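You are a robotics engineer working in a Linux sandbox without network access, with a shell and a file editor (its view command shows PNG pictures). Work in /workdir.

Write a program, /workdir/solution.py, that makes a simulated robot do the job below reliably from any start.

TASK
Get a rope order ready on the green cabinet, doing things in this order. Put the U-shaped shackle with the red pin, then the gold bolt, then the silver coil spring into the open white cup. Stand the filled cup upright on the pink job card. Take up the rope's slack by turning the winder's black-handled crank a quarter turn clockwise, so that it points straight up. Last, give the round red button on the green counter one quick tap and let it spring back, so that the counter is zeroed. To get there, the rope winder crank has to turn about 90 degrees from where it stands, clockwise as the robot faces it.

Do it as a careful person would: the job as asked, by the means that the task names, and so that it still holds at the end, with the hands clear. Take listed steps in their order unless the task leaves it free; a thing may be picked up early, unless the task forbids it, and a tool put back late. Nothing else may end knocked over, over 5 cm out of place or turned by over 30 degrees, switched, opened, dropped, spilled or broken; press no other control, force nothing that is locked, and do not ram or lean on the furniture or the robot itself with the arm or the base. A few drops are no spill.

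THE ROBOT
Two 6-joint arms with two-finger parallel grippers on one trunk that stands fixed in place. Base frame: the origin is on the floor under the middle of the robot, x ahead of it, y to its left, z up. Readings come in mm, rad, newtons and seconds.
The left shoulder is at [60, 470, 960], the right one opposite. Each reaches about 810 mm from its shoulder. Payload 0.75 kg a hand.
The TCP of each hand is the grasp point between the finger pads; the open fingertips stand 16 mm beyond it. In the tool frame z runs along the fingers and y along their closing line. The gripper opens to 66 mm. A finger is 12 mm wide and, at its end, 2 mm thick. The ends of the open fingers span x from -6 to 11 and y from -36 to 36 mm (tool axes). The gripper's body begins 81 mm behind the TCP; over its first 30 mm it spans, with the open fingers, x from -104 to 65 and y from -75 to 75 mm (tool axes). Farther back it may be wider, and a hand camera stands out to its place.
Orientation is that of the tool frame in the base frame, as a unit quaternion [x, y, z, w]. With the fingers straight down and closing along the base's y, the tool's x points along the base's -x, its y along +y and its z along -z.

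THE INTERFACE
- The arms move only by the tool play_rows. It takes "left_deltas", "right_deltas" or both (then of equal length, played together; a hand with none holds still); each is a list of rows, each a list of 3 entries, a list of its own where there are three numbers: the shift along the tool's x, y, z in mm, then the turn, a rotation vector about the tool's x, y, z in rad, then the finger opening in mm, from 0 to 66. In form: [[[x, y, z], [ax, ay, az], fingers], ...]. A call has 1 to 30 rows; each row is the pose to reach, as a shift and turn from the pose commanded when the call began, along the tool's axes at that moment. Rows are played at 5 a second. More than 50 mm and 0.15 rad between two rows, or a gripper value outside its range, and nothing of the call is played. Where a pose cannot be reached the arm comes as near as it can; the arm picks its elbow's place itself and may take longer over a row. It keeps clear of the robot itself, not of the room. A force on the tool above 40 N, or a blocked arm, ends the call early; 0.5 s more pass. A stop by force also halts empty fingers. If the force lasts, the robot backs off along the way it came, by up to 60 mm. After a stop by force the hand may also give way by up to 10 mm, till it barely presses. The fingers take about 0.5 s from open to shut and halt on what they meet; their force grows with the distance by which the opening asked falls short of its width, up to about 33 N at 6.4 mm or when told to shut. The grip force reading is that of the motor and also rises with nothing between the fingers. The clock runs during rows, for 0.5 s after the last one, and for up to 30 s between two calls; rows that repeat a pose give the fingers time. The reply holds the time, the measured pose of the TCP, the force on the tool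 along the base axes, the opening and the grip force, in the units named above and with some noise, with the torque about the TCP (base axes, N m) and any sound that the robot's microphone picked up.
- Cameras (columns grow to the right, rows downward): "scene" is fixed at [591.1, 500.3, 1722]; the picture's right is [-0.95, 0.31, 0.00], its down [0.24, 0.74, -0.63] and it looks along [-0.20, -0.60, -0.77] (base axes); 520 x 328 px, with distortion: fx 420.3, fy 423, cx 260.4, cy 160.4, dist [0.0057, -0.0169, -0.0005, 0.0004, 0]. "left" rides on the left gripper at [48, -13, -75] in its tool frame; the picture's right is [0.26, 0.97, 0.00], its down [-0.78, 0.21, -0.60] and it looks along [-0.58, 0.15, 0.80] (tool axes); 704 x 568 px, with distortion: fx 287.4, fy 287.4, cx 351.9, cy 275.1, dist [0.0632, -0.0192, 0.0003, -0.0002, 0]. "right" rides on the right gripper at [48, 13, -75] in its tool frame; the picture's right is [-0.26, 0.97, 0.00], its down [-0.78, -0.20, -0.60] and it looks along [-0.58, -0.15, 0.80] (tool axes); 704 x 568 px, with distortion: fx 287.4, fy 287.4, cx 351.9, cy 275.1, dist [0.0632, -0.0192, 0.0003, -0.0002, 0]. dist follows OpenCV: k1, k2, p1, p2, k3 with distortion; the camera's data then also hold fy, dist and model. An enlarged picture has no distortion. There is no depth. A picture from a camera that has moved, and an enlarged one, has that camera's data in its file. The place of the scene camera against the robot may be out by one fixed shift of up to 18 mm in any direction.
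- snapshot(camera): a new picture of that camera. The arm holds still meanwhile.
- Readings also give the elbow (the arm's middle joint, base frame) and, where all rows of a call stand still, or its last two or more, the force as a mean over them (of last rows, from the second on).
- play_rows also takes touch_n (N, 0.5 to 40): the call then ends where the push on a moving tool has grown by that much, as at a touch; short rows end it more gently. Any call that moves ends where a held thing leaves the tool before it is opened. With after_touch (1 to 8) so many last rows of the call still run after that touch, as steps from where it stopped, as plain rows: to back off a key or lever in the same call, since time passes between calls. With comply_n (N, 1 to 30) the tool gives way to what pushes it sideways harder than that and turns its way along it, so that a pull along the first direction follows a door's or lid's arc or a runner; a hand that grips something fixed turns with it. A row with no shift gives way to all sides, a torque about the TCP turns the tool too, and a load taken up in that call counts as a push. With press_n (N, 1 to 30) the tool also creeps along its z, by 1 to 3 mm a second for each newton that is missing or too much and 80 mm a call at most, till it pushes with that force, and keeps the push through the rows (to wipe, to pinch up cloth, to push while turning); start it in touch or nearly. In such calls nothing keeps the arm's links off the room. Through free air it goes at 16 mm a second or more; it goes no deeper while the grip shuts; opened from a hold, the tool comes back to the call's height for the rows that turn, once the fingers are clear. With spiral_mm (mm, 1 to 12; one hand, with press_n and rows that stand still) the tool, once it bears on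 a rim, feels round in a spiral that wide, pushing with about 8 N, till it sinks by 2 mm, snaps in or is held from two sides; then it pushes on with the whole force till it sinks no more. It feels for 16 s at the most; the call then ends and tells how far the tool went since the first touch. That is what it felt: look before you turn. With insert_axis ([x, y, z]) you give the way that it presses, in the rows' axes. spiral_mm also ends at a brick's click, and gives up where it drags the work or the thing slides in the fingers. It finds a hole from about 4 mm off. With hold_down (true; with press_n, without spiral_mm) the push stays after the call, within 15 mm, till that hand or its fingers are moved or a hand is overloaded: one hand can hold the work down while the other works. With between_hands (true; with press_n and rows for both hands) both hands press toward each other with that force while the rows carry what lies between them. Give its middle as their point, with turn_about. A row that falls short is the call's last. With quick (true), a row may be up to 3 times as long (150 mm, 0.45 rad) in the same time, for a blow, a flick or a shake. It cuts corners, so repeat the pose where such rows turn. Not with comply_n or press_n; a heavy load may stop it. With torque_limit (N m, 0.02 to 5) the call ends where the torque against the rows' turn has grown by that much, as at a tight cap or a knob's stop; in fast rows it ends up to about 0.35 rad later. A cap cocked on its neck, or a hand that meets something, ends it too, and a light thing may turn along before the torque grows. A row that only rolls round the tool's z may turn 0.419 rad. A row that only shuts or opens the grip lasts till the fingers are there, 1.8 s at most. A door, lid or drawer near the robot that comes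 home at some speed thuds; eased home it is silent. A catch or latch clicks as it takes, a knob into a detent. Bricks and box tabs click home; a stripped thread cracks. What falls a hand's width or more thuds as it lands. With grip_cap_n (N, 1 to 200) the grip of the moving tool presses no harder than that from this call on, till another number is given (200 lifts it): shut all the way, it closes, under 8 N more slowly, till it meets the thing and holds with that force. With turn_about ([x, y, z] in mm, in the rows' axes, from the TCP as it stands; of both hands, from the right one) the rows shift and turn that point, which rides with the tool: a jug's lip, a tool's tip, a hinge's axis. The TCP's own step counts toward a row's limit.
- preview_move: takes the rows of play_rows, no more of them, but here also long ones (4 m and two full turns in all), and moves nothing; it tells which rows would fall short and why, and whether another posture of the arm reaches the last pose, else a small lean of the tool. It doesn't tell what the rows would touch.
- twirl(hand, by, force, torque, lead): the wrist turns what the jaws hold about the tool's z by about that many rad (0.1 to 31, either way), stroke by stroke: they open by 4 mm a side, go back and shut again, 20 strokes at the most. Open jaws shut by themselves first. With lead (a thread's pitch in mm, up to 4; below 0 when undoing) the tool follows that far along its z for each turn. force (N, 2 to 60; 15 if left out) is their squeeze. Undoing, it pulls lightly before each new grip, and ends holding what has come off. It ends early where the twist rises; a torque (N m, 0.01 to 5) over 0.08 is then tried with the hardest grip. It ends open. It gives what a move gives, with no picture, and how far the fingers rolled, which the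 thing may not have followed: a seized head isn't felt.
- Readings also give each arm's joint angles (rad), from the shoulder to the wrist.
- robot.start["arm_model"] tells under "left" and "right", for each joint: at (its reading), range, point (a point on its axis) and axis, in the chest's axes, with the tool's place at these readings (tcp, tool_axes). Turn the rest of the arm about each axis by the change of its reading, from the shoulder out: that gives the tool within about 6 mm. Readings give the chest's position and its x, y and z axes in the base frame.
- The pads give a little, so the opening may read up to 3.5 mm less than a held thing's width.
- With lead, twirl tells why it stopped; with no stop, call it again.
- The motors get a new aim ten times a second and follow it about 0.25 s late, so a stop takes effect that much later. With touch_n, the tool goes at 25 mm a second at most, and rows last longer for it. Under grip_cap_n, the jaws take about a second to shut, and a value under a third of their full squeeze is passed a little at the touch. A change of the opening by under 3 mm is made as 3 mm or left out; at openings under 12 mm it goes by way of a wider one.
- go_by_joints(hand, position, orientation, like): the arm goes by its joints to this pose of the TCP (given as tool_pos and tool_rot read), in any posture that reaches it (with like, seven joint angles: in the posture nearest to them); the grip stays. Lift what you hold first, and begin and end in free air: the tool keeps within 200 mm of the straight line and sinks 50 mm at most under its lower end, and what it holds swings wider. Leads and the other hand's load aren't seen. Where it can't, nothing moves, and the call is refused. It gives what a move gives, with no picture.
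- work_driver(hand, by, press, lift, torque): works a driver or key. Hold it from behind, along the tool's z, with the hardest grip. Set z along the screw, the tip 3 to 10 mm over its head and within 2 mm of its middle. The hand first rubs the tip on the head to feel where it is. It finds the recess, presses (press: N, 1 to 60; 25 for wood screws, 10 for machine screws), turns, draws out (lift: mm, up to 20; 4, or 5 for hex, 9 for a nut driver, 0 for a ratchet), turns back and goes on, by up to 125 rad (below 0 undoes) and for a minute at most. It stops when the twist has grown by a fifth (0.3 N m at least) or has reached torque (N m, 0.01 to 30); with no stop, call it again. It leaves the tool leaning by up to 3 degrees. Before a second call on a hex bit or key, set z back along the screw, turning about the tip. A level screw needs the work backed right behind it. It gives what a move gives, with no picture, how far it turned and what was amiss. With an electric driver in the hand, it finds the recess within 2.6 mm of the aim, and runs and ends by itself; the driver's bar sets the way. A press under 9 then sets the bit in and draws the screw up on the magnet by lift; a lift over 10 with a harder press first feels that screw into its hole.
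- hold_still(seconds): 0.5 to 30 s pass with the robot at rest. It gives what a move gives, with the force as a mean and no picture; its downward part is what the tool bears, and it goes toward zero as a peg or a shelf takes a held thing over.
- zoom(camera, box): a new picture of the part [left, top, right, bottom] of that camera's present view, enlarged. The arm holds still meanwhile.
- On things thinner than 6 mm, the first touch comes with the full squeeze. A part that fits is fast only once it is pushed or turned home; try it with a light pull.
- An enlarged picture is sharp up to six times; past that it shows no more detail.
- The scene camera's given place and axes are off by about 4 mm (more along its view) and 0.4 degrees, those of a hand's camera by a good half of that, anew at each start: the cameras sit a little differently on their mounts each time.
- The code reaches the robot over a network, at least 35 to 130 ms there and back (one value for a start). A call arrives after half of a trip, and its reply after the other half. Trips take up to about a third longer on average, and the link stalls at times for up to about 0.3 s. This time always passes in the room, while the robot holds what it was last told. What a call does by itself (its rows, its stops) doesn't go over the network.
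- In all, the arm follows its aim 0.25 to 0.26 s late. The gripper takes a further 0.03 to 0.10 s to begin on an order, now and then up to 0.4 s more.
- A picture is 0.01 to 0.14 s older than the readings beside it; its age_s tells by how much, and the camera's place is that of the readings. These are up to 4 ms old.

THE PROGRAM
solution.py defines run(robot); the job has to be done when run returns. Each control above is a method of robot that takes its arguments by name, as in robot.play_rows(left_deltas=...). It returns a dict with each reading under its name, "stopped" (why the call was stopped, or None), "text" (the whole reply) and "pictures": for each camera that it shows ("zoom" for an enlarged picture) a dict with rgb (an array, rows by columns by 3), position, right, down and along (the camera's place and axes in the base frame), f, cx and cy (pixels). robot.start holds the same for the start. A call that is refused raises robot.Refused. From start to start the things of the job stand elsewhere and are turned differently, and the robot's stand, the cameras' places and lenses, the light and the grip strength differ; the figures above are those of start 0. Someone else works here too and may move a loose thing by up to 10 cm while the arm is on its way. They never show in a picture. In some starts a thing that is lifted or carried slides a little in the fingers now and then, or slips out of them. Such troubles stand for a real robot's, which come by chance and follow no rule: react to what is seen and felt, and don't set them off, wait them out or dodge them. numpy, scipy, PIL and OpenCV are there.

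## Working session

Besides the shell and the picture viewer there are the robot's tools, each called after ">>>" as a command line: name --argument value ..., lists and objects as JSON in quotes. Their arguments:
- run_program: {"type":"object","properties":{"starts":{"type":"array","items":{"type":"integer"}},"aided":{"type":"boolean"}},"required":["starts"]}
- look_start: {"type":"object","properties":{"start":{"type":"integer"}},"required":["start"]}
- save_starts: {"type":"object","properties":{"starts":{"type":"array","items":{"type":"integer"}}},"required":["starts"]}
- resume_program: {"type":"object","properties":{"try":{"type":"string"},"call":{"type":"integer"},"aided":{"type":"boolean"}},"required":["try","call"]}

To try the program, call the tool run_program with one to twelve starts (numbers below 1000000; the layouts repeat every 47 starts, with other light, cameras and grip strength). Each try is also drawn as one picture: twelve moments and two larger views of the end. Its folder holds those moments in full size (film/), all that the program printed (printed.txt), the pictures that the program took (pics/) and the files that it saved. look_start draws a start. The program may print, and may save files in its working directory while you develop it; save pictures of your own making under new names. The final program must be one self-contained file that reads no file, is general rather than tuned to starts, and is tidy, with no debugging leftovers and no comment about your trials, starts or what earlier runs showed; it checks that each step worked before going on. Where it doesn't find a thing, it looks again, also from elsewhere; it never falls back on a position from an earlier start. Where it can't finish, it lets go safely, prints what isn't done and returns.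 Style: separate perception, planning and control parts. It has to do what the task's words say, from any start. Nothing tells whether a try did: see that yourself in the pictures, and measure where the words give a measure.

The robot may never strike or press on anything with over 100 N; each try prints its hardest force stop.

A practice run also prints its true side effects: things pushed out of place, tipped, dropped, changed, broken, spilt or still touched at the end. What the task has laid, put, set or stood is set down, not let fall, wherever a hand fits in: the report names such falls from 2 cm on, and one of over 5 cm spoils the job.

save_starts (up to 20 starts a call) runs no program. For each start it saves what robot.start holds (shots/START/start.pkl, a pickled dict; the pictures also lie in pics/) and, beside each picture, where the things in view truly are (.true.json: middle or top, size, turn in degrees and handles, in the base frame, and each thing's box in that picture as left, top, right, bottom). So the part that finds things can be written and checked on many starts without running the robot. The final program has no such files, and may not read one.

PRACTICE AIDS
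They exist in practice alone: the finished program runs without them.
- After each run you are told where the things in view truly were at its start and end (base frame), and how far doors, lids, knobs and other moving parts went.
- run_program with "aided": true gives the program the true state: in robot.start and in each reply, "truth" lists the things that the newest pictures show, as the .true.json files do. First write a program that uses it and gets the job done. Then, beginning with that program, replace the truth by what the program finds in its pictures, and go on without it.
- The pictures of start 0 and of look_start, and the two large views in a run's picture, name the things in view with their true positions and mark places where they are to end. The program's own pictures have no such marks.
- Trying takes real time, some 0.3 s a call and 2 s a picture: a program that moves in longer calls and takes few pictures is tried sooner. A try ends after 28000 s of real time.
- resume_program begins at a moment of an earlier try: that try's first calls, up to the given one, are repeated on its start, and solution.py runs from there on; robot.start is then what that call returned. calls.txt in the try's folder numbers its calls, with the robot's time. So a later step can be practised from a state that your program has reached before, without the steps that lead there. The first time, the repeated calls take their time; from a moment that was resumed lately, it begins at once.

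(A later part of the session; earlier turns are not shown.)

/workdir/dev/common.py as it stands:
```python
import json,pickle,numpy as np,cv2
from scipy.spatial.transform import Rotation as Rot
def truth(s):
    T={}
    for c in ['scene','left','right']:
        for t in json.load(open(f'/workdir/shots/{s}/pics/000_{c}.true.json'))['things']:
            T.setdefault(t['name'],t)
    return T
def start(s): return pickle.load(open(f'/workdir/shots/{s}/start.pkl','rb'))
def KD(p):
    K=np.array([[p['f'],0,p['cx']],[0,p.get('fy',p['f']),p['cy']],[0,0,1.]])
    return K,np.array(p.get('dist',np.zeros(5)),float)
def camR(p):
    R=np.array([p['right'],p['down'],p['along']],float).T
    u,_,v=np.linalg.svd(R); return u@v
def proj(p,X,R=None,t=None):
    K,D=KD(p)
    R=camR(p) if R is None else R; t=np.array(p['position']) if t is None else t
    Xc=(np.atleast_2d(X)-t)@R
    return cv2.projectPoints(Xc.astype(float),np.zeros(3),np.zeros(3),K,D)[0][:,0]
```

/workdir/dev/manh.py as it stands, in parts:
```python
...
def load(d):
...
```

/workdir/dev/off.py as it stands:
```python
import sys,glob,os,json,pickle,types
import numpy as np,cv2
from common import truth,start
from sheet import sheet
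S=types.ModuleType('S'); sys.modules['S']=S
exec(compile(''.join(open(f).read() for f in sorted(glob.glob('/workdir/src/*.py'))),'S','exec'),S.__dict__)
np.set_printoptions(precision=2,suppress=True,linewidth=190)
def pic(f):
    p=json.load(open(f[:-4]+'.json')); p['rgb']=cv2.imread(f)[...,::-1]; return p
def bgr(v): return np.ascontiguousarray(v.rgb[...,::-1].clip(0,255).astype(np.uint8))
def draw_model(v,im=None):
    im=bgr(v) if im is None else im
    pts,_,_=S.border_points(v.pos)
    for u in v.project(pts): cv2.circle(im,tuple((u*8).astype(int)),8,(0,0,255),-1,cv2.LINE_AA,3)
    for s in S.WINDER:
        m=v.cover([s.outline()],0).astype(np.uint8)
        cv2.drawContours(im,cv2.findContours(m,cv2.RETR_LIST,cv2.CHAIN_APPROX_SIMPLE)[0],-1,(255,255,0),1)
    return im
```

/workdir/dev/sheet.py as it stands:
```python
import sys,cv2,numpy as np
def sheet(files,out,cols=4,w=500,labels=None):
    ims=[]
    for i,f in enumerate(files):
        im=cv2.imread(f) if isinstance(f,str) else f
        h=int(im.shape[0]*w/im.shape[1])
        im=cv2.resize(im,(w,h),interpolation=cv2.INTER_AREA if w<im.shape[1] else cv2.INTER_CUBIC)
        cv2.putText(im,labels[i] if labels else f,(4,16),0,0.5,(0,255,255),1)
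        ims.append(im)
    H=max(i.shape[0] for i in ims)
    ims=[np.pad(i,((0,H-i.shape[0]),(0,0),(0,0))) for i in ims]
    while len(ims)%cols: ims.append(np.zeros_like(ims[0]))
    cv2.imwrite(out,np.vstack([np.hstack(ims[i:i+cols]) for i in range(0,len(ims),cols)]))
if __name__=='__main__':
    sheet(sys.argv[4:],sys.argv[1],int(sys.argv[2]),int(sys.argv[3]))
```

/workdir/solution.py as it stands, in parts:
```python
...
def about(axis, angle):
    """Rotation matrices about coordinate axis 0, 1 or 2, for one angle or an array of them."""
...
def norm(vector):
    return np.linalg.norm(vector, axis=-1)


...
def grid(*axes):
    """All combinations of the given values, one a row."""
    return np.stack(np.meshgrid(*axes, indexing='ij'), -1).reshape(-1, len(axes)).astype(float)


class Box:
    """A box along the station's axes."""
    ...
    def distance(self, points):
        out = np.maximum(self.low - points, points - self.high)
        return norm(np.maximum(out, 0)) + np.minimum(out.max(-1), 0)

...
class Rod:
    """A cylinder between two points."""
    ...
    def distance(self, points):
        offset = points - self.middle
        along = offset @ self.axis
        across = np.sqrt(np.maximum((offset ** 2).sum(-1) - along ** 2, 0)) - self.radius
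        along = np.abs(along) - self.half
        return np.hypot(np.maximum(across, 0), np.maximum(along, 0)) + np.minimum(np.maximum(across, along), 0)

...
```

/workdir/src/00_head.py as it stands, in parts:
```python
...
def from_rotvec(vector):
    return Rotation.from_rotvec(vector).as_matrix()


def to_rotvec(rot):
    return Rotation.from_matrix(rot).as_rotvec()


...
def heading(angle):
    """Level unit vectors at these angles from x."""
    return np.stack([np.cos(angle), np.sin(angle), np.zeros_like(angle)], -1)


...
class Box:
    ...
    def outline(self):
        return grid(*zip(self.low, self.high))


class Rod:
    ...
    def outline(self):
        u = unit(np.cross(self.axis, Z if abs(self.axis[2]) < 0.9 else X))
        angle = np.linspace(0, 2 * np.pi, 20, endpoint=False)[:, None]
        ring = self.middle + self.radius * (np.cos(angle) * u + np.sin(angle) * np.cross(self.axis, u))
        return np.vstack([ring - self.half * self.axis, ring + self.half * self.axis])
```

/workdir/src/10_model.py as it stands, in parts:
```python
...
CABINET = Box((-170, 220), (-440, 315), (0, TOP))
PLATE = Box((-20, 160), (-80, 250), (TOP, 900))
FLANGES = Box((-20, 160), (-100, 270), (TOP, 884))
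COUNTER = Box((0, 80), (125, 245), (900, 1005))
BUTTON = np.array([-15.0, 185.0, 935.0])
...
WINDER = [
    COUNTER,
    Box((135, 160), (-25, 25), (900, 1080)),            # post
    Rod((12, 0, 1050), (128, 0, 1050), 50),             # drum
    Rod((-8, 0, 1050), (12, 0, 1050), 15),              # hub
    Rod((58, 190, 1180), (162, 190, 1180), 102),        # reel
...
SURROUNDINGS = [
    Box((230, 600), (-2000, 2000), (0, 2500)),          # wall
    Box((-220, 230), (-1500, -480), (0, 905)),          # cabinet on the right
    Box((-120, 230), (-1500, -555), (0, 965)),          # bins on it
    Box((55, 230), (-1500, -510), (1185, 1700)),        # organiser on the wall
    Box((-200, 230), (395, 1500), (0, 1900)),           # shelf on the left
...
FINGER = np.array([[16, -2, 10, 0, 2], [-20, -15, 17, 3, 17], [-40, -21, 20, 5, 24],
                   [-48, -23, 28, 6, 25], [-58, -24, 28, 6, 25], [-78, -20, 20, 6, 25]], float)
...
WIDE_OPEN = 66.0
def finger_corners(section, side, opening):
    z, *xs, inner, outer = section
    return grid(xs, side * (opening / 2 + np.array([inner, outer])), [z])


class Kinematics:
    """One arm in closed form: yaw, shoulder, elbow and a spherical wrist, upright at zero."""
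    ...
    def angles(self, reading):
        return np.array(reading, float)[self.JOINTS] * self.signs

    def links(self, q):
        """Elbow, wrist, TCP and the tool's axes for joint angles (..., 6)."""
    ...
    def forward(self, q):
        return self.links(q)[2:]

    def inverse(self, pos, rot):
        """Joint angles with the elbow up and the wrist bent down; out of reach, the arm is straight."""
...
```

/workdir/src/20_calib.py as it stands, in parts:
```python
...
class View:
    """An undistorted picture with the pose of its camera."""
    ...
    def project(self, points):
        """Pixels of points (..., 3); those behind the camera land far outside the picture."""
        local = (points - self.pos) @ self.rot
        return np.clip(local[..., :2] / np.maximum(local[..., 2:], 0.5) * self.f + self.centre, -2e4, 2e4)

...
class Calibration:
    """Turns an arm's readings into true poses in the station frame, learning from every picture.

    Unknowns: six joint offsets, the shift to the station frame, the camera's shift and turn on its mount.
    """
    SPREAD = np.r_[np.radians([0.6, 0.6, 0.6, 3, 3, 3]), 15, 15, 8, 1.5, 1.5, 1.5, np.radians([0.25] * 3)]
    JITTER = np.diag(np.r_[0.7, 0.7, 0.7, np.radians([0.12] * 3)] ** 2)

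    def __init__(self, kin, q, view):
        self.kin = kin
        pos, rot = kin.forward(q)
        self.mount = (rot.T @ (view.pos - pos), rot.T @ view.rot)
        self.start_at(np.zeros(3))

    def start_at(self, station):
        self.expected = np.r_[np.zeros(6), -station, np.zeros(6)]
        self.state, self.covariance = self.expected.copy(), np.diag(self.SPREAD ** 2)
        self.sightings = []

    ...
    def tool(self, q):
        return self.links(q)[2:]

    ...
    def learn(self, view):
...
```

```bash
cd /workdir/dev; cat > t5.py <<'E'
from off import *
from scipy.spatial.transform import Rotation as Rot
def feats(q):
    return np.array([1,np.sin(q[1]+0.196),np.sin(q[1]+q[2])])
ALL=[]
for s in (0,3,6):
    L=pickle.load(open(f'../runs/005_start{s}/log.pkl','rb')); d=start(s)
    for h in ('right','left'):
        k=S.Kinematics(d['arm_model'][h],np.array(d['chest position'])); pp=np.array(d[h+'_tool_pos']);Rp=Rot.from_quat(d[h+'_tool_rot']).as_matrix()
        p0,R0=pp,Rp; print(s,h,p0,np.degrees(S.to_rotvec(R0@np.diag([-1,1,-1]))))
        for t,r,kk in L:
            if t!='move' or kk['h']!=h: continue
            q=k.angles(r[h+'_joint angles']); qc=k.inverse(kk['p'],kk['R'])
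            w=S.to_rotvec(Rp.T@kk['R']); qb=k.inverse(pp+0.7*(kk['p']-pp),Rp@S.from_rotvec(0.7*w)); pp=kk['p'];Rp=kk['R']
            e,wr,p,R=k.links(q); u=S.heading(q[0])
            ALL.append(np.r_[s*2+(h=='left'),np.degrees(qc-qb),np.degrees(q-qc),(e-k.shoulder)@u/306,(wr-e)@u/300,(p-wr)@u/200])
A=np.array(ALL)
for j in range(6):
    for sg in (1,-1):
        m=(A[:,1+j]*sg>1.0)&(np.abs(A[:,7+j])<4); B=A[m]
        F=np.c_[np.ones(len(B)),B[:,13:]] if j in (1,2,4) else np.ones((len(B),1))
        x=np.linalg.lstsq(F,B[:,7+j],rcond=None)[0]; res=B[:,7+j]-F@x
        print(j,sg,len(B),x,'res %.2f'%res.std(),np.array([res[B[:,0]==g].mean() for g in (0,1,6,7,12,13)]))
E
python3 t5.py 2>/dev/null
```

```text
0 right [ 291.8 -200.3 1156.1] [-0.46  0.34  0.11]
0 left [ 277.2   85.4 1155.1] [ 0.57  0.34 -0.11]
3 right [ 300.  -188.9 1155.5] [-0.57  0.34  0.  ]
3 left [ 275.    93.8 1155.2] [ 0.57  0.34 -0.11]
6 right [ 275.9  -90.5 1155.3] [-0.57  0.34  0.11]
6 left [ 280.5  217.4 1156. ] [ 0.46  0.34 -0.11]
0 1 44 [-0.12] res 0.31 [-0.17  0.19 -0.01  0.24 -0.14  0.01]
0 -1 54 [-0.06] res 0.25 [-0.04  0.14 -0.    0.36 -0.15  0.  ]
1 1 55 [-0.11  0.18 -0.49 -0.35] res 0.29 [ 0.19 -0.18  0.17 -0.13 -0.19  0.02]
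1 -1 47 [-1.34  1.44  2.33 -0.08] res 0.22 [ 0.23 -0.14  0.07 -0.18 -0.15 -0.01]
2 1 53 [ 0.41 -0.27 -0.79  0.08] res 0.30 [-0.12  0.04 -0.08  0.03  0.15  0.01]
2 -1 61 [ 0.3  -0.15  0.11  0.72] res 0.45 [-0.07  0.09 -0.   -0.    0.1  -0.11]
3 1 41 [0.1] res 0.60 [ 0.22 -0.79  0.25 -0.55  0.25 -0.02]
3 -1 42 [0.33] res 0.37 [ 0.28 -0.35  0.06 -0.31  0.33 -0.16]
4 1 66 [-1.23  0.11  1.14 -0.12] res 0.31 [-0.07 -0.09  0.1   0.07 -0.11  0.14]
4 -1 43 [-1.47  0.02  1.8   0.04] res 0.26 [-0.04  0.01  0.09 -0.11 -0.02  0.11]
5 1 53 [-0.36] res 0.41 [-0.17  0.44 -0.16  0.42 -0.31  0.19]
5 -1 67 [0.08] res 0.45 [-0.15  0.25 -0.08  0.24  0.02 -0.14]
```

```bash
cd /workdir/src
sed -i 's/COUNTER = Box((0, 80), (125, 245), (900, 1005))/COUNTER = Box((0, 100), (120, 250), (900, 1010))/' 10_model.py
sed -i 's/15, 15, 8, 1.5, 1.5, 1.5,/15, 15, 6, 2.5, 2.5, 2.5,/' 20_calib.py
cat > 30_plan.py <<'E'
# ======================================================================================
# Planning
# ======================================================================================
DOWN = np.diag([-1.0, 1.0, -1.0])
# Balls (x, y, z, radius) round the gripper's body in the tool frame, with some room to spare.
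BODY = np.array([(0, y, -90, 28) for y in range(-60, 61, 20)]
                + [(-88, 0, -117, 38), (-52, 0, -117, 38), (52, 0, -84, 28), (25, 0, -100, 30)]
                + [(0, 0, z, 44) for z in (-130, -165, -200)], float)


def tool_axes(yaw, pitch=0.0, roll=0.0, spin=0.0):
    """Fingers down, leaning by pitch toward yaw and by roll to its left, and spun about their own axis."""
    return about(2, yaw) @ about(0, roll) @ about(1, -np.asarray(pitch)) @ about(2, spin) @ DOWN


def finger_points(opening):
    """Points on the surface of both fingers in the tool frame."""
    sections = np.stack([np.interp([-16, -11, -5, 3, 12, 22, 34, 48, 64], -FINGER[:, 0], c) for c in FINGER.T], 1)
    points = []
    for section, side in itertools.product(sections, (1, -1)):
        corners = finger_corners(section, side, opening)
        points += [corners, (corners[:2] + corners[2:]) / 2]
    return np.vstack(points)


class Planner:
    """Reach and clearance of one arm among the given solids. A load is a set of balls in the tool frame."""

    def __init__(self, calibration, solids, load=np.zeros((0, 4))):
        self.calibration, self.solids, self.load = calibration, solids, load
        kin = calibration.kin
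        self.shoulder = kin.shoulder + calibration.state[6:9]
        self.low = np.maximum(kin.low + 0.12, [-1.9, -1.2, 0.42, -2.2, 0.25, -2.9])
        self.high = np.minimum(kin.high - 0.10, [1.9, 1.2, 2.75, 2.2, 2.2, 2.9])

    def joints(self, pos, rot):
        return self.calibration.joints(pos, rot)

    def bearing(self, point):
        offset = point - self.shoulder
        return np.arctan2(offset[1], offset[0])

    def in_reach(self, q):
        return ((q > self.low) & (q < self.high)).all(-1)

    def strain(self, q):
        """A cost that grows near the ends of the joints, the straight elbow and the straight wrist."""
        near = np.maximum(1 - np.minimum(q - self.low, self.high - q) / [0.3, 0.2, 0.45, 0.9, 0.4, 0.4], 0)
        return (near ** 2).sum(-1)

    def clearance(self, q, opening, on_top=False):
        """Least distance to anything for joint angles (n, 6); on_top lets fingers and load touch the top."""
        elbow, wrist, pos, rot = self.calibration.links(q)
        points = finger_points(opening)
        balls = np.vstack([np.c_[points, np.zeros(len(points))], self.load, BODY])
        arm = [wrist + share * (elbow - wrist) for share in np.linspace(0.15, 1, 7)]
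        centres = np.concatenate([np.einsum('nij,kj->nki', rot, balls[:, :3]) + pos[:, None], np.stack(arm, 1)], 1)
        radii = np.r_[balls[:, 3], np.full(len(arm), 48.0)]
        gaps = CABINET.distance(centres) - radii
        if on_top:
            gaps[:, :len(points) + len(self.load)] = np.inf
        for solid in self.solids:
            gaps = np.minimum(gaps, solid.distance(centres) - radii)
        return gaps.min(1)

    def choose(self, stages, cost, opening, wanted, least, on_top=False):
        """Index of the best of n candidates, each with joint angles for some stages (stages, n, 6).

        Clearance under `wanted` costs extra and under `least` rules a candidate out. Gives (None, inf) for none.
        """
        cost = np.where(self.in_reach(stages).all(0), cost + self.strain(stages).max(0), np.inf)
        order = np.argsort(cost)[:np.isfinite(cost).sum()]
        best = (None, np.inf)
        for batch in np.array_split(order, len(order) // 40 + 1):
            if not len(batch) or cost[batch[0]] >= best[1]:
                break
            gap = np.min([self.clearance(q[batch], opening, on_top) for q in stages], 0)
            total = np.where(gap >= least, cost[batch] + 3 * np.maximum(1 - gap / wanted, 0) ** 2, np.inf)
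            if total.min() < best[1]:
                best = (batch[total.argmin()], total.min())
        return best

    def sweep(self, *corners):
        """Joint angles in small steps along straight joint-space lines."""
        path = [corners[0][None]]
        for a, b in zip(corners, corners[1:]):
            steps = int(np.abs((b - a) * [3, 3, 2, 1, 1, 1]).max() / 0.08) + 1
            path.append(np.linspace(a, b, steps + 1)[1:])
        return np.vstack(path)

    def line(self, start, pos, rot):
        """Joint angles that take the tool from joint angles `start` straight to a pose."""
        here, axes = self.calibration.tool(start)
        turn = to_rotvec(rot @ axes.T)
        share = np.linspace(0, 1, int(max(norm(pos - here) / 8, norm(turn) / 0.04)) + 2)[:, None]
        return self.joints(here + share * (pos - here), from_rotvec(share * turn) @ axes)

    def route(self, start, goal, opening):
        """The shortest clear way between two postures, lifting and drawing back as needed, or None."""
        def escapes(q):
            pos, rot = self.calibration.tool(q)
            back = -heading(self.bearing(pos))
            shifts = np.array([up * Z + out * back for up in (0, 30, 70, 130, 200) for out in (0, 60, 130, 220)])
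            postures = self.joints(pos + shifts, rot)
            return [q] + list(postures[1:][self.in_reach(postures[1:])])

        def length(corners):
            return norm(np.diff(self.calibration.tool(np.array(corners))[0], axis=0)).sum()

        ends = self.clearance(np.array([start, goal]), opening)
        ways = sorted(([start, a, b, goal] for a in escapes(start) for b in escapes(goal)), key=length)
        for margin in (25, 12, 4):
            for corners in ways[:150]:
                path = self.sweep(*corners)
                pos = self.calibration.tool(path)[0]
                needed = np.minimum(np.minimum(ends[0] + 0.2 * norm(pos - pos[0]), ends[1] + 0.2 * norm(pos - pos[-1]))
                                    - 3, margin)
                if (self.clearance(path, opening) >= needed).all():
                    return path
        return None

    def look_at(self, target, distance, now, opening, pitch=0.15, side=0.0):
        """A posture that points the fingers at a target from about this far, or None."""
        yaw, lean, spin, far = grid(self.bearing(target) + np.radians(np.arange(-60, 61, 15)),
                                    np.radians(np.arange(-8, 75, 8)), np.radians([-30, 0, 30]),
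                                    distance * np.array([0.85, 1, 1.25, 1.6, 2.1])).T
        rot = tool_axes(yaw, lean, spin=spin)
        q = self.joints(target - far[:, None] * rot[..., 2], rot)
        cost = (2 * (lean - pitch) ** 2 + (yaw - self.bearing(target) - side) ** 2 + spin ** 2
                + 2 * np.log(far / distance) ** 2 + 0.02 * ((q - now) ** 2).sum(1))
        index, _ = self.choose(q[None], cost, opening, 40, 22)
        return None if index is None else q[index]


E
cat > 40_control.py <<'E'
# ======================================================================================
# Control
# ======================================================================================
class Trouble(Exception):
    """A step did not go as planned."""


class Arm:
    """One arm. Its joints stick, so commands lead the wanted angles by the lag that the joints show."""

    def __init__(self, robot, side):
        self.robot, self.side = robot, side
        self.kin = Kinematics(robot.start['arm_model'][side], np.array(robot.start['chest position']))
        self.read(robot.start)
        self.calibration = Calibration(self.kin, self.q, View(robot.start['pictures'][side]))
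        self.command = self.kin.forward(self.q)
        self.command_known = False
        self.opening = WIDE_OPEN
        self.way = np.ones(6, int)
        self.learnt_lag = np.zeros((2, 6))

    def read(self, reply):
        self.reply = reply
        self.q = self.kin.angles(reply[self.side + '_joint angles'])
        self.width = reply[self.side + '_grip_width']

    def pose(self):
        return self.calibration.tool(self.q)

    def lag(self, q, way):
        """Reading minus command for joints that last moved back (way 0) or forward (way 1)."""
        weight = 1.44 * np.sin(q[1] + self.kin.bend) + 2.33 * np.sin(q[1] + q[2])
        usual = np.radians([[0.15, max(weight - 1.2, 0.5), 0.9, 0.2, 0.3, 0.15], [-0.1, -0.05, 0.0, -0.1, -0.25, -0.1]])
        return (usual + self.learnt_lag)[way, range(6)]

    def commands(self, path):
        """Commanded joint angles that make the readings follow a path."""
        turning_point, commands = self.q, []
        for q in path:
            step = q - turning_point
            moves = np.where(self.way == 1, (step > 0) | (step < -0.002), (step < 0) | (step > 0.002))
            self.way = np.where(moves, step > 0, self.way).astype(int)
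            turning_point = np.where(moves, q, turning_point)
            commands.append(turning_point - self.lag(q, self.way))
        return np.array(commands)

    def poses(self, commands, speed):
        """Poses along commanded joint angles, one a row, at this speed in mm/s."""
        corners = np.vstack([self.kin.inverse(*self.command), commands])
        pos, rot = self.kin.forward(corners)
        turns = norm(to_rotvec(rot[1:] @ np.swapaxes(rot[:-1], 1, 2)))
        rows = np.r_[0, np.cumsum(np.maximum(norm(np.diff(pos, axis=0)), 330 * turns) * 5 / speed + 1e-6)]
        marks = np.linspace(0, rows[-1], int(np.ceil(rows[-1])) + 1)[1:]
        return list(zip(*self.kin.forward(np.stack([np.interp(marks, rows, c) for c in corners.T], 1))))

    def play(self, poses, **options):
        """Play commanded poses; returns why the arm stopped early, or None."""
        for first in range(0, len(poses), 30):
            part, (pos, rot) = poses[first:first + 30], self.command
            rows = [[(rot.T @ (p - pos)).tolist(), to_rotvec(rot.T @ r).tolist(), float(self.opening)] for p, r in part]
            self.read(self.robot.play_rows(**{self.side + '_deltas': rows}, **options))
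            if self.reply['stopped']:
                self.command, self.command_known = self.kin.forward(self.q), False
                return self.reply['stopped']
            self.command = part[-1]
        return None

    def take_bearings(self):
        """After a stop the commanded pose is not told, so set it afresh. For free air only."""
        if not self.command_known:
            pos, rot = self.kin.forward(self.q - self.lag(self.q, self.way))
            self.read(self.robot.go_by_joints(hand=self.side, position=pos.tolist(),
                                              orientation=Rotation.from_matrix(rot).as_quat().tolist(),
                                              like=self.reply[self.side + '_joint angles']))
            self.command, self.command_known = (pos, rot), True

    def follow(self, path, speed=200, free=True, **options):
        """Move along joint angles. Moves through free air also refine the lag."""
        start = self.q
        commands = self.commands(path)
        stopped = self.play(self.poses(commands, speed), **options)
        if free and not stopped:
            surprise = self.q - commands[-1] - self.lag(self.q, self.way)
            moved = np.abs(self.q - start) > 0.004
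            self.learnt_lag[self.way, range(6)] += 0.6 * moved * np.clip(surprise, -0.012, 0.012)
        return stopped

    def settle(self, q, tolerance=1.5, tries=3):
        """Correct the arm till its readings are at these joint angles; returns the TCP's remaining miss."""
        for attempt in range(tries + 1):
            miss = self.kin.forward(self.q)[0] - self.kin.forward(q)[0]
            if norm(miss) < tolerance or attempt == tries:
                return miss
            self.follow([q], 60)

    def grip(self, opening, rows=2):
        self.opening = opening
        self.play([self.command] * rows)

    def look(self):
        """Take a picture, and learn the arm's true pose from it."""
        self.play([self.command])
        view = self.calibration.view(self.robot.snapshot(camera=self.side)['pictures'][self.side], self.width)
        self.calibration.learn(view)
        return view


E
cd ..; cat > dev/hook.py <<'E'

# ---- development hook
import pickle as _pk, traceback as _tb
_LOG=[]
class _Proxy:
    def __init__(s,r): s._r=r; s.start=r.start; s.Refused=r.Refused; s.n=0
    def __getattr__(s,name):
        f=getattr(s._r,name)
        def g(**k):
            r=f(**k); s.n+=1
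            _LOG.append((s.n,name,k,{a:({c:{x:y for x,y in p.items() if x!='rgb'} for c,p in b.items()} if a=='pictures' else b) for a,b in r.items()}))
            if r.get('stopped'): print('   [call %d stopped: %s]'%(s.n,r['stopped'][:90]))
            for line in r.get('text','').split('\n'):
                if any(w in line.lower() for w in ('sound','heard','click','thud','left the')) : print('   [call %d: %s]'%(s.n,line[:150]))
            return r
        return g
_run=run
def run(robot):
    np.set_printoptions(precision=1,suppress=True,linewidth=170)
    _LOG.append((0,'start',{},{a:({c:{x:y for x,y in p.items() if x!='rgb'} for c,p in b.items()} if a=='pictures' else b) for a,b in robot.start.items()}))
    try: _run(_Proxy(robot))
    finally: _pk.dump(_LOG,open('log.pkl','wb'))
E
cat > dev/x_survey.py <<'E'
def run(robot):
    T={t['name']:t for t in robot.start['truth']}
    arms={h:Arm(robot,h) for h in ('left','right')}
    pv=np.array(T['rope winder crank']['pivot'])*[1,1,0]
    for a in arms.values(): a.calibration.start_at(pv+[8,-10,0]); a.take_bearings()
    fixed=[FLANGES,PLATE]+WINDER+SURROUNDINGS+[Rod((-82,70,1050),(0,70,1050),12),Rod((-5,0,1050),(-5,70,1050),10),Box((-170,220),(-440,-100),(880,955))]
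    L,R=arms['left'],arms['right']
    p=Planner(L.calibration,fixed); q=np.array([0.5,-0.55,1.85,0,1.8,0.]); L.follow(p.sweep(L.q,q))
    def look(a,t,d,**k):
        p=Planner(a.calibration,fixed); q=p.look_at(np.array(t,float),d,a.q,66,**k)
        if q is None: print('no look',t); return
        path=p.route(a.q,q,66)
        if path is None: print('no route',t); return
        a.follow(path); print(np.array(t),np.degrees(q),'miss',a.kin.forward(a.q)[0]-a.kin.forward(q)[0],np.degrees(a.learnt_lag)[:,1:3].ravel()); a.look()
    look(R,(-70,-300,880),260,pitch=0.1)
    look(R,(110,-330,880),280,pitch=0.5,side=-0.3)
    look(R,(100,-200,880),280,pitch=0.5,side=0.2)
    look(R,(-70,-100,880),240,pitch=0.25,side=0.3)
    for t in R.reply['truth']: T.setdefault(t['name'],t)
    for n in ('shackle','hex bolt','coil spring','stain cup','index card'):
        if n in T: look(R,np.array(T[n]['centre'])-pv,170 if n in('stain cup','index card') else 115)
    c=R.calibration; print(np.degrees(c.state[:6]),c.state[6:9]+pv,c.state[9:12])
E
cat > dev/build.sh <<'E'
#!/bin/bash
# build.sh [experiment file] : sources + hook;  build.sh final : sources only
cd /workdir
if [ "$1" = final ]; then cat src/*.py > solution.py; else cat src/*.py $1 dev/hook.py > solution.py; fi
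python3 -m py_compile solution.py
E
chmod +x dev/build.sh; dev/build.sh dev/x_survey.py
```

```text
(no output)
```

>>> run_program --starts '[1,16,40]' --aided true

```text
start 1: the program ran to its end; ended at 29 s after 30 calls; force stops 1, the hardest at 48 N; side effects: none; picture: runs/008_start1/film.png
truly, at the start (base frame, mm): shackle middle [331.0, -324.0, 885.0], turned 169.0 degrees; stain cup middle [492.0, -99.0, 910.0], turned 55.0 degrees; hex bolt middle [347.0, -224.0, 891.0], turned -38.0 degrees; coil spring middle [330.0, -84.0, 889.0], turned -35.0 degrees; index card middle [460.0, -250.0, 881.0], turned 90.0 degrees; rope winder crank middle [534.0, 62.0, 1050.0], turned to 90.0 degrees (shut 0.0, open 360.0); counter reset button middle [461.0, 245.0, 935.0], slid to -0.0 (shut 0.0, open 6.0); rope reel middle [580.0, 250.0, 1180.0], turned to 55.8 degrees (shut 0.0, open 360.0); stock drivers drawer middle [412.0, 0.0, 778.0], slid to 0.0 (shut 0.0, open 288.0); new oil filter middle [580.0, -250.0, 917.0], turned -90.0 degrees; stock spares drawer middle [412.0, -243.0, 778.0], slid to 0.0 (shut 0.0, open 288.0); screwdriver middle [411.0, 94.0, 746.0], turned 0.0 degrees; stock pliers drawer middle [412.0, 243.0, 778.0], slid to 0.0 (shut 0.0, open 288.0)
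truly, at the end (base frame, mm): shackle middle [331.0, -324.0, 885.0], turned 169.0 degrees; stain cup middle [492.0, -99.0, 910.0], turned 55.0 degrees; hex bolt middle [347.0, -224.0, 891.0], turned -38.0 degrees; coil spring middle [330.0, -84.0, 889.0], turned -35.0 degrees; index card middle [460.0, -250.0, 881.0], turned 90.0 degrees; rope winder crank middle [534.0, 62.0, 1050.0], turned to 90.0 degrees (shut 0.0, open 360.0); counter reset button middle [461.0, 245.0, 935.0], slid to -0.0 (shut 0.0, open 6.0); new oil filter middle [580.0, -250.0, 917.0], turned -90.0 degrees; stock spares drawer middle [412.0, -243.0, 778.0], slid to 0.0 (shut 0.0, open 288.0); nut bin middle [550.0, -550.0, 917.0], turned -90.0 degrees; organizer m4 drawer middle [596.0, -507.0, 1229.0], slid to -0.0 (shut 0.0, open 116.0); stock drivers drawer middle [412.0, 0.0, 778.0], slid to 0.0 (shut 0.0, open 288.0); organizer 5/16 drawer middle [596.0, -507.0, 1295.0], slid to 0.0 (shut 0.0, open 116.0); shop towel middle [480.0, 824.0, 1001.0], its own corners [[328.0, 902.0, 1001.0], [329.0, 897.0, 1003.0], [629.0, 898.0, 1003.0], [629.0, 898.0, 1001.0]], 56% lying open; stock brushes drawer middle [412.0, -243.0, 641.0], slid to 0.0 (shut 0.0, open 288.0); organizer clips drawer middle [596.0, -507.0, 1360.0], slid to 0.0 (shut 0.0, open 116.0)
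truly, parts that move: rope winder crank turns from 0 (shut) to 360 (open) degrees: 90 at the start, 90 to 90 on the way, 90 at the end; counter reset button slides from 0 (shut) to 6 (open) mm: -0 at the start, -0 to -0 on the way, -0 at the end; rope reel turns from 0 (shut) to 360 (open) degrees: 55.8 at the start, 55.8 to 55.8 on the way, 55.8 at the end; stock drivers drawer slides from 0 (shut) to 288 (open) mm: 0 at the start, 0 to 0 on the way, 0 at the end; stock spares drawer slides from 0 (shut) to 288 (open) mm: 0 at the start, 0 to 0 on the way, 0 at the end; stock pliers drawer slides from 0 (shut) to 288 (open) mm: 0 at the start, 0 to 0 on the way, 0 at the end; organizer m4 drawer slides from 0 (shut) to 116 (open) mm: -0 at the start, -0 to -0 on the way, -0 at the end; organizer 5/16 drawer slides from 0 (shut) to 116 (open) mm: 0 at the start, 0 to 0 on the way, 0 at the end
   [call 3 stopped: stopped in row 14 (left hand): the force on the tool passed its limit at 48 N (the reading]
[ -70 -300  880] [32.3 -0.5 76.1  0.  96.4  0. ] miss [-0.8  0.2 -0.5] [-0.2  0.   0.   0.3]
[ 110 -330  880] [28.4  3.8 74.6 -9.8 80.2 23.3] miss [-3.   1.2  1.3] [-0.2  0.2 -0.3  0.3]
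[ 100 -200  880] [ 22.3   1.9  82.7  13.8  67.4 -27. ] miss [ 2.1  1.7 -0.8] [ 0.1  0.2 -0.3 -0.1]
[ -70 -100  880] [ 47.4  16.4  59.7   4.6  89.8 -17.8] miss [ 5.2 -4.3  4.5] [ 0.1 -0.2 -0.3 -0.1]
[-139. -384.  885.] [ 28.2 -17.7 115.1  -0.6  75.6   0.6] miss [ 2.   1.8 -3.6] [ 0.4 -0.2 -0.3  0.2]
[-123. -284.  891.] [40.4  4.8 94.3 -0.6 81.9  0.7] miss [ 1.  -0.2 -0.4] [ 0.4  0.  -0.5  0.2]
[-140. -144.  889.] [54.9 12.9 79.1 -0.6 81.   0.7] miss [-2.2  0.7  0.1] [ 0.4 -0.  -0.5  0.2]
[  22. -159.  910.] [40.6 23.6 56.1 -0.7 85.3  0.7] miss [-3.2  2.6 -1.1] [ 0.4 -0.1 -0.4  0.2]
[ -10. -310.  881.] [28.8  9.4 80.6 -0.7 83.   0.7] miss [-0.3  1.3  3.1] [ 0.3 -0.1 -0.4 -0. ]
[-0.2  0.2 -0.1  0.6 -1.1 -0.7] [-3.7 -0.7  1.6] [0.2 2.7 0. ]

start 16: the program ran to its end; ended at 29 s after 30 calls; force stops 0; side effects: none; picture: runs/008_start16/film.png
truly, at the start (base frame, mm): shackle middle [516.0, -655.0, 885.0], turned -163.0 degrees; stain cup middle [593.0, -431.0, 910.0], turned -171.0 degrees; hex bolt middle [324.0, -492.0, 891.0], turned -153.0 degrees; coil spring middle [444.0, -373.0, 889.0], turned -145.0 degrees; index card middle [518.0, -567.0, 881.0], turned -178.0 degrees; rope winder crank middle [534.0, -238.0, 1050.0], turned to 90.0 degrees (shut 0.0, open 360.0); counter reset button middle [461.0, -55.0, 935.0], slid to -0.0 (shut 0.0, open 6.0); shop towel middle [480.0, 524.0, 1001.0], its own corners [[328.0, 602.0, 1001.0], [329.0, 597.0, 1003.0], [629.0, 598.0, 1003.0], [629.0, 598.0, 1001.0]], 56% lying open; oil bottle middle [372.0, 531.0, 709.0], turned -93.0 degrees; oil bottle middle [537.0, 543.0, 709.0], turned -106.0 degrees; oil bottle middle [589.0, 386.0, 709.0], turned -106.0 degrees; oil bottle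 middle [334.0, 683.0, 709.0], turned -110.0 degrees; stock drivers drawer middle [412.0, -300.0, 778.0], slid to 0.0 (shut 0.0, open 288.0); oil bottle middle [524.0, 681.0, 709.0], turned -79.0 degrees; shop towel middle [480.0, 904.0, 1001.0], its own corners [[328.0, 982.0, 1001.0], [329.0, 977.0, 1003.0], [629.0, 978.0, 1003.0], [629.0, 978.0, 1001.0]], 55% lying open; stock spares drawer middle [412.0, -543.0, 778.0], slid to 0.0 (shut 0.0, open 288.0)
truly, at the end (base frame, mm): shackle middle [516.0, -655.0, 885.0], turned -163.0 degrees; stain cup middle [593.0, -431.0, 910.0], turned -171.0 degrees; hex bolt middle [324.0, -492.0, 891.0], turned -153.0 degrees; coil spring middle [444.0, -373.0, 889.0], turned -145.0 degrees; index card middle [518.0, -567.0, 881.0], turned -178.0 degrees; rope winder crank middle [534.0, -238.0, 1050.0], turned to 90.0 degrees (shut 0.0, open 360.0); counter reset button middle [461.0, -55.0, 935.0], slid to -0.0 (shut 0.0, open 6.0); new oil filter middle [656.0, -550.0, 918.0], turned -90.0 degrees; shop towel middle [480.0, 524.0, 1001.0], its own corners [[328.0, 602.0, 1001.0], [329.0, 597.0, 1003.0], [629.0, 598.0, 1003.0], [629.0, 598.0, 1001.0]], 56% lying open; stock spares drawer middle [412.0, -543.0, 778.0], slid to 0.0 (shut 0.0, open 288.0); hex nut middle [608.0, -810.0, 887.0], turned -109.0 degrees; nut bin middle [550.0, -850.0, 917.0], turned -90.0 degrees; hex nut middle [600.0, -832.0, 889.0], turned -74.0 degrees; hex nut middle [595.0, -855.0, 887.0], turned -73.0 degrees; hex nut middle [615.0, -855.0, 887.0], turned -75.0 degrees; stock drivers drawer middle [412.0, -300.0, 778.0], slid to 0.0 (shut 0.0, open 288.0)
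truly, parts that move: rope winder crank turns from 0 (shut) to 360 (open) degrees: 90 at the start, 90 to 90 on the way, 90 at the end; counter reset button slides from 0 (shut) to 6 (open) mm: -0 at the start, -0 to -0 on the way, -0 at the end; stock drivers drawer slides from 0 (shut) to 288 (open) mm: 0 at the start, 0 to 0 on the way, 0 at the end; stock spares drawer slides from 0 (shut) to 288 (open) mm: 0 at the start, 0 to 0 on the way, 0 at the end; rope reel turns from 0 (shut) to 360 (open) degrees: 55.8 at the start, 55.8 to 55.8 on the way, 55.8 at the end; stock brushes drawer slides from 0 (shut) to 288 (open) mm: 0 at the start, 0 to 0 on the way, 0 at the end; stock sprockets drawer slides from 0 (shut) to 288 (open) mm: 0 at the start, 0 to 0 on the way, 0 at the end; stock bits drawer slides from 0 (shut) to 288 (open) mm: 0 at the start, 0 to 0 on the way, 0 at the end
[ -70 -300  880] [-12.9 -11.   87.6  -0.   95.4   0. ] miss [ 0.2  1.7 -0.6] [0.  0.  0.1 0. ]
[ 110 -330  880] [ -2.3  -2.3  81.5 -10.   78.3  25.4] miss [ 0.1 -1.1  0.1] [ 0.  -0.1  0.1  0. ]
[ 100 -200  880] [ -5.2  -5.8  85.6   9.   77.7 -22. ] miss [ 1.8 -2.1 -2.5] [ 0.2 -0.1  0.1 -0. ]
[ -70 -100  880] [ 14.3 -20.4 102.8   5.3  82.3 -20.3] miss [ 0.6  0.1 -0.8] [ 0.3 -0.1  0.1 -0. ]
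[  46. -415.  885.] [-21.6  16.7  74.4  -0.7  80.4   2. ] miss [ 1.2  1.5 -1.1] [ 0.3 -0.1  0.2 -0. ]
[-146. -252.  891.] [ -4.  -16.8 118.2  -0.8  78.1   2. ] miss [ 1.2 -1.8  0.5] [ 0.4 -0.1  0.2 -0.2]
[ -26. -133.  889.] [14.7 -1.7 98.1 -0.8 75.2  2. ] miss [-0.7 -0.2  1.7] [ 0.4 -0.1  0.  -0.2]
[ 123. -191.  910.] [ 4.7 14.7 69.6 -0.8 79.2  2. ] miss [-1.  -2.3 -2. ] [ 0.4  0.   0.1 -0.2]
[  48. -327.  881.] [-11.4  11.1  78.3  -0.8  82.2   2. ] miss [-1.6  1.9  1.6] [ 0.3  0.   0.1 -0.1]
[-0.3  0.1  0.   0.8  0.4 -2. ] [ 0.1 -2.2  1.4] [-1.9  0.6  0.2]

start 40: the program ran to its end; ended at 30 s after 30 calls; force stops 0; side effects: none; picture: runs/008_start40/film.png
truly, at the start (base frame, mm): shackle middle [490.0, 25.0, 885.0], turned 97.0 degrees; stain cup middle [665.0, 43.0, 910.0], turned -62.0 degrees; hex bolt middle [376.0, -31.0, 891.0], turned -177.0 degrees; coil spring middle [464.0, 141.0, 889.0], turned 37.0 degrees; index card middle [573.0, -162.0, 881.0], turned 113.0 degrees; rope winder crank middle [584.0, 212.0, 1050.0], turned to 90.0 degrees (shut 0.0, open 360.0); counter reset button middle [511.0, 395.0, 935.0], slid to -0.0 (shut 0.0, open 6.0); hex nut middle [420.0, -450.0, 886.0], turned -108.0 degrees; hex nut middle [460.0, -478.0, 886.0], turned -70.0 degrees; hex nut middle [456.0, -412.0, 886.0], turned -81.0 degrees; rope reel middle [630.0, 400.0, 1180.0], turned to 55.8 degrees (shut 0.0, open 360.0); organizer m5 drawer middle [646.0, -438.0, 1229.0], slid to 0.0 (shut 0.0, open 116.0); flat washer middle [420.0, -650.0, 882.0], turned -96.0 degrees; organizer m6 drawer middle [646.0, -519.0, 1229.0], slid to 0.0 (shut 0.0, open 116.0); flat washer middle [385.0, -692.0, 882.0], turned -109.0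 degrees; organizer m4 drawer middle [646.0, -357.0, 1229.0], slid to -0.0 (shut 0.0, open 116.0)
truly, at the end (base frame, mm): shackle middle [490.0, 25.0, 885.0], turned 97.0 degrees; stain cup middle [665.0, 43.0, 910.0], turned -62.0 degrees; hex bolt middle [376.0, -31.0, 891.0], turned -177.0 degrees; coil spring middle [464.0, 141.0, 889.0], turned 37.0 degrees; index card middle [573.0, -162.0, 881.0], turned 113.0 degrees; rope winder crank middle [584.0, 212.0, 1050.0], turned to 90.0 degrees (shut 0.0, open 360.0); counter reset button middle [511.0, 395.0, 935.0], slid to -0.0 (shut 0.0, open 6.0); new oil filter middle [699.0, -100.0, 918.0], turned -90.0 degrees; nut bin middle [600.0, -400.0, 917.0], turned -90.0 degrees; organizer m4 drawer middle [646.0, -357.0, 1229.0], slid to -0.0 (shut 0.0, open 116.0); stock spares drawer middle [462.0, -93.0, 778.0], slid to 0.0 (shut 0.0, open 288.0); hex nut middle [665.0, -405.0, 887.0], turned -75.0 degrees; organizer 5/16 drawer middle [646.0, -357.0, 1295.0], slid to 0.0 (shut 0.0, open 116.0); organizer m5 drawer middle [646.0, -438.0, 1229.0], slid to 0.0 (shut 0.0, open 116.0); stock bits drawer middle [462.0, -407.0, 778.0], slid to 0.0 (shut 0.0, open 288.0); organizer 3/8 drawer middle [646.0, -438.0, 1295.0], slid to 0.0 (shut 0.0, open 116.0)
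truly, parts that move: rope winder crank turns from 0 (shut) to 360 (open) degrees: 90 at the start, 90 to 90 on the way, 90 at the end; counter reset button slides from 0 (shut) to 6 (open) mm: -0 at the start, -0 to -0 on the way, -0 at the end; rope reel turns from 0 (shut) to 360 (open) degrees: 55.8 at the start, 55.8 to 55.8 on the way, 55.8 at the end; organizer m5 drawer slides from 0 (shut) to 116 (open) mm: 0 at the start, 0 to 0 on the way, 0 at the end; organizer m6 drawer slides from 0 (shut) to 116 (open) mm: 0 at the start, 0 to 0 on the way, 0 at the end; organizer m4 drawer slides from 0 (shut) to 116 (open) mm: -0 at the start, -0 to -0 on the way, -0 at the end; organizer 3/8 drawer slides from 0 (shut) to 116 (open) mm: 0 at the start, 0 to 0 on the way, 0 at the end; stock spares drawer slides from 0 (shut) to 288 (open) mm: 0 at the start, 0 to 0 on the way, 0 at the end
[ -70 -300  880] [42.9 13.7 59.9  0.  90.4  0. ] miss [ 0.5 -0.1 -2.3] [ 0.   0.3 -0.   0. ]
[ 110 -330  880] [ 40.2  16.8  62.4 -15.5  73.4  25. ] miss [-0.6 -0.2 -2.2] [ 0.   0.3  0.1 -0.1]
[ 100 -200  880] [ 30.9  18.8  66.9  15.8  60.2 -28.7] miss [ 0.7 -0.6 -2.2] [0.  0.3 0.2 0. ]
[ -70 -100  880] [ 49.5  27.3  52.5   9.3  72.4 -21.8] miss [0.2 0.5 0. ] [0.  0.1 0.3 0. ]
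[ -30. -185.  885.] [49.7 36.6 47.  -2.9 74.3  1.3] miss [-0.   1.5 -1.2] [ 0.  -0.2  0.5  0. ]
[-144. -241.  891.] [54.8 30.8 50.9 -3.  92.2  1.4] miss [ 1.   0.6 -4.1] [ 0.2 -0.2  0.5  0.1]
[-56. -69. 889.] [57.2 28.  64.7 -2.9 49.2  1.4] miss [ 0.3 -0.6 -3.3] [ 0.5 -0.2  0.5 -0.1]
[ 145. -167.  910.] [41.2 36.7 54.9 -3.  42.3  1.5] miss [ 0.2 -1.1  1.2] [ 0.5  0.1  0.3 -0.1]
[  53. -372.  881.] [31.9 32.4 47.1 -3.1 86.4  1.5] miss [-0.2  0.9  0.6] [ 0.5  0.   0.3 -0.1]
[-1.2 -0.1 -0.4  3.1 -1.4 -1.5] [-8.6 -2.3 -3.4] [-1.5  3.  -0.4]
```

```bash
cd /workdir/dev; cat > t6.py <<'E'
from off import *
L=pickle.load(open('../runs/008_start1/log.pkl','rb'))
print(L[0][3]['left_tool_pos']); print(L[3][3]['text'][:700])
import collections
for s in range(47):
    d=start(s); pv=np.array(truth(s)['rope winder crank']['pivot'])*[1,1,0]
    print(s,pv[:2],(d['left_tool_pos']-pv)[:2].round(),(d['right_tool_pos']-pv)[:2].round(),end=' | ' if s%3<2 else '\n')
# shelf overlay
out=[]
for s in (16,45,12,37):
    d=start(s); pv=np.array(truth(s)['rope winder crank']['pivot'])*[1,1,0]
    for c in ('scene','left'):
        v=S.View(d['pictures'][c]); v.pos=v.pos-pv; im=cv2.resize(bgr(v),None,fx=2,fy=2)
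        for b in S.SURROUNDINGS[1:]:
            C=b.outline().clip([-2000,-900,600],[2000,900,1700])
            for i in range(8):
                for j in (1,2,4):
                    if not i&j:
                        for u in v.project(np.linspace(C[i],C[i|j],150)): cv2.circle(im,tuple((u*2).astype(int)),1,(255,0,255),-1)
        if c=='scene' or s in(16,12): out.append(im)
sheet(out,'../view/a.png',3,660,list('abcdefgh'))
E
python3 t6.py
```

```text
[269.2, 109.8, 1155.4]
time: 5.2
left_tool_pos: [259.7, 536.8, 1133.9]
left_tool_rot: [-0.141, 0.99, -0.007, 0.024]
left_wrist_force: [-8.4, -2.5, -10.3]
left_wrist_torque: [0.19, -0.03, -0.15]
left_grip_width: 66.1
left_grip_force: 0.1
left_joint angles: [-0.346, -0.485, 0.0, 1.785, 0.024, 1.798, -0.059]
left_elbow: [-22.0, 440.1, 1252.8]
right_tool_pos: [253.7, -137.5, 1153.5]
right_tool_rot: [-0.002, 1.0, -0.007, -0.005]
right_wrist_force: [2.0, 3.4, 3.5]
right_wrist_torque: [-0.32, 0.16, -0.03]
right_grip_width: 66.1
right_grip_force: 0.1
right_joint angles: [1.042, 0.166, 0.0, 1.04, 0.002, 1.953, 1.038]
right_elbow: [114.8, -377.1, 1246.2]
left joints allow a turn about the tool's z of: [2.967, -2.967]
chest 
0 [520.  10.] [-243.   75.] [-228. -210.] | 1 [470.  60.] [-201.   50.] [-216. -199.] | 2 [520. -40.] [-227.  451.] [-226. -158.]
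3 [520.  10.] [-245.   84.] [-220. -199.] | 4 [570.  60.] [-301.   50.] [-263. -237.] | 5 [470.  10.] [-190.   66.] [-161. -183.]
6 [470. 160.] [-190.   57.] [-194. -250.] | 7 [420. 110.] [-131.   95.] [-143. -198.] | 8 [420. 110.] [-162.   22.] [-151. -220.]
9 [520. 110.] [-256.   11.] [-244. -199.] | 10 [520.  10.] [-247.   90.] [-211. -184.] | 11 [520. 110.] [-249.   -5.] [-254. -226.]
12 [520. -40.] [-227.  451.] [-229. -162.] | 13 [520.  60.] [-247.   38.] [-211. -234.] | 14 [420. 110.] [-118.   76.] [-120. -580.]
15 [520.  10.] [-244.   79.] [-264. -148.] | 16 [ 470. -240.] [-74. 711.] [-225. -137.] | 17 [520. 110.] [-212.   67.] [-239. -183.]
18 [520. 110.] [-212.   66.] [-240. -187.] | 19 [520. -40.] [-226.  450.] [-230. -164.] | 20 [420. 110.] [-152.    2.] [-153. -224.]
21 [520.  60.] [-248.   43.] [-250. -166.] | 22 [520.  10.] [-220.  460.] [-223. -203.] | 23 [520. -40.] [-226.  451.] [-239. -176.]
24 [520. -40.] [-227.  451.] [-212. -243.] | 25 [420. 110.] [-118.   76.] [-120. -580.] | 26 [420.  10.] [-120.  459.] [-128. -212.]
27 [420.  10.] [-139.   63.] [-161. -142.] | 28 [470.  60.] [-197.   39.] [-164. -240.] | 29 [420. 110.] [-112.   66.] [-120. -580.]
30 [570. 160.] [-265.   22.] [-270. -630.] | 31 [520.  10.] [-239.   64.] [-264. -145.] | 32 [520.  10.] [-244.   78.] [-265. -148.]
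33 [420.  10.] [-139.   66.] [-140. -226.] | 34 [520. 110.] [-258.   16.] [-220. -580.] | 35 [420.  10.] [-145.   82.] [-124. -205.]
36 [520. 110.] [-265.   28.] [-220. -580.] | 37 [570. -40.] [-277.  451.] [-267. -249.] | 38 [520.  10.] [-249.   96.] [-226. -207.]
39 [420.  10.] [-144.   83.] [-119. -197.] | 40 [520. 210.] [-210.   70.] [-219. -680.] | 41 [570.  60.] [-310.   69.] [-314. -197.]
42 [520.  60.] [-265.   79.] [-248. -162.] | 43 [520.  60.] [-252.   51.] [-217. -244.] | 44 [420. 110.] [-125.   88.] [-149. -213.]
45 [420.  10.] [-120.  459.] [-115. -191.] | 46 [470. 160.] [-182.   48.] [-169. -630.] | 
```

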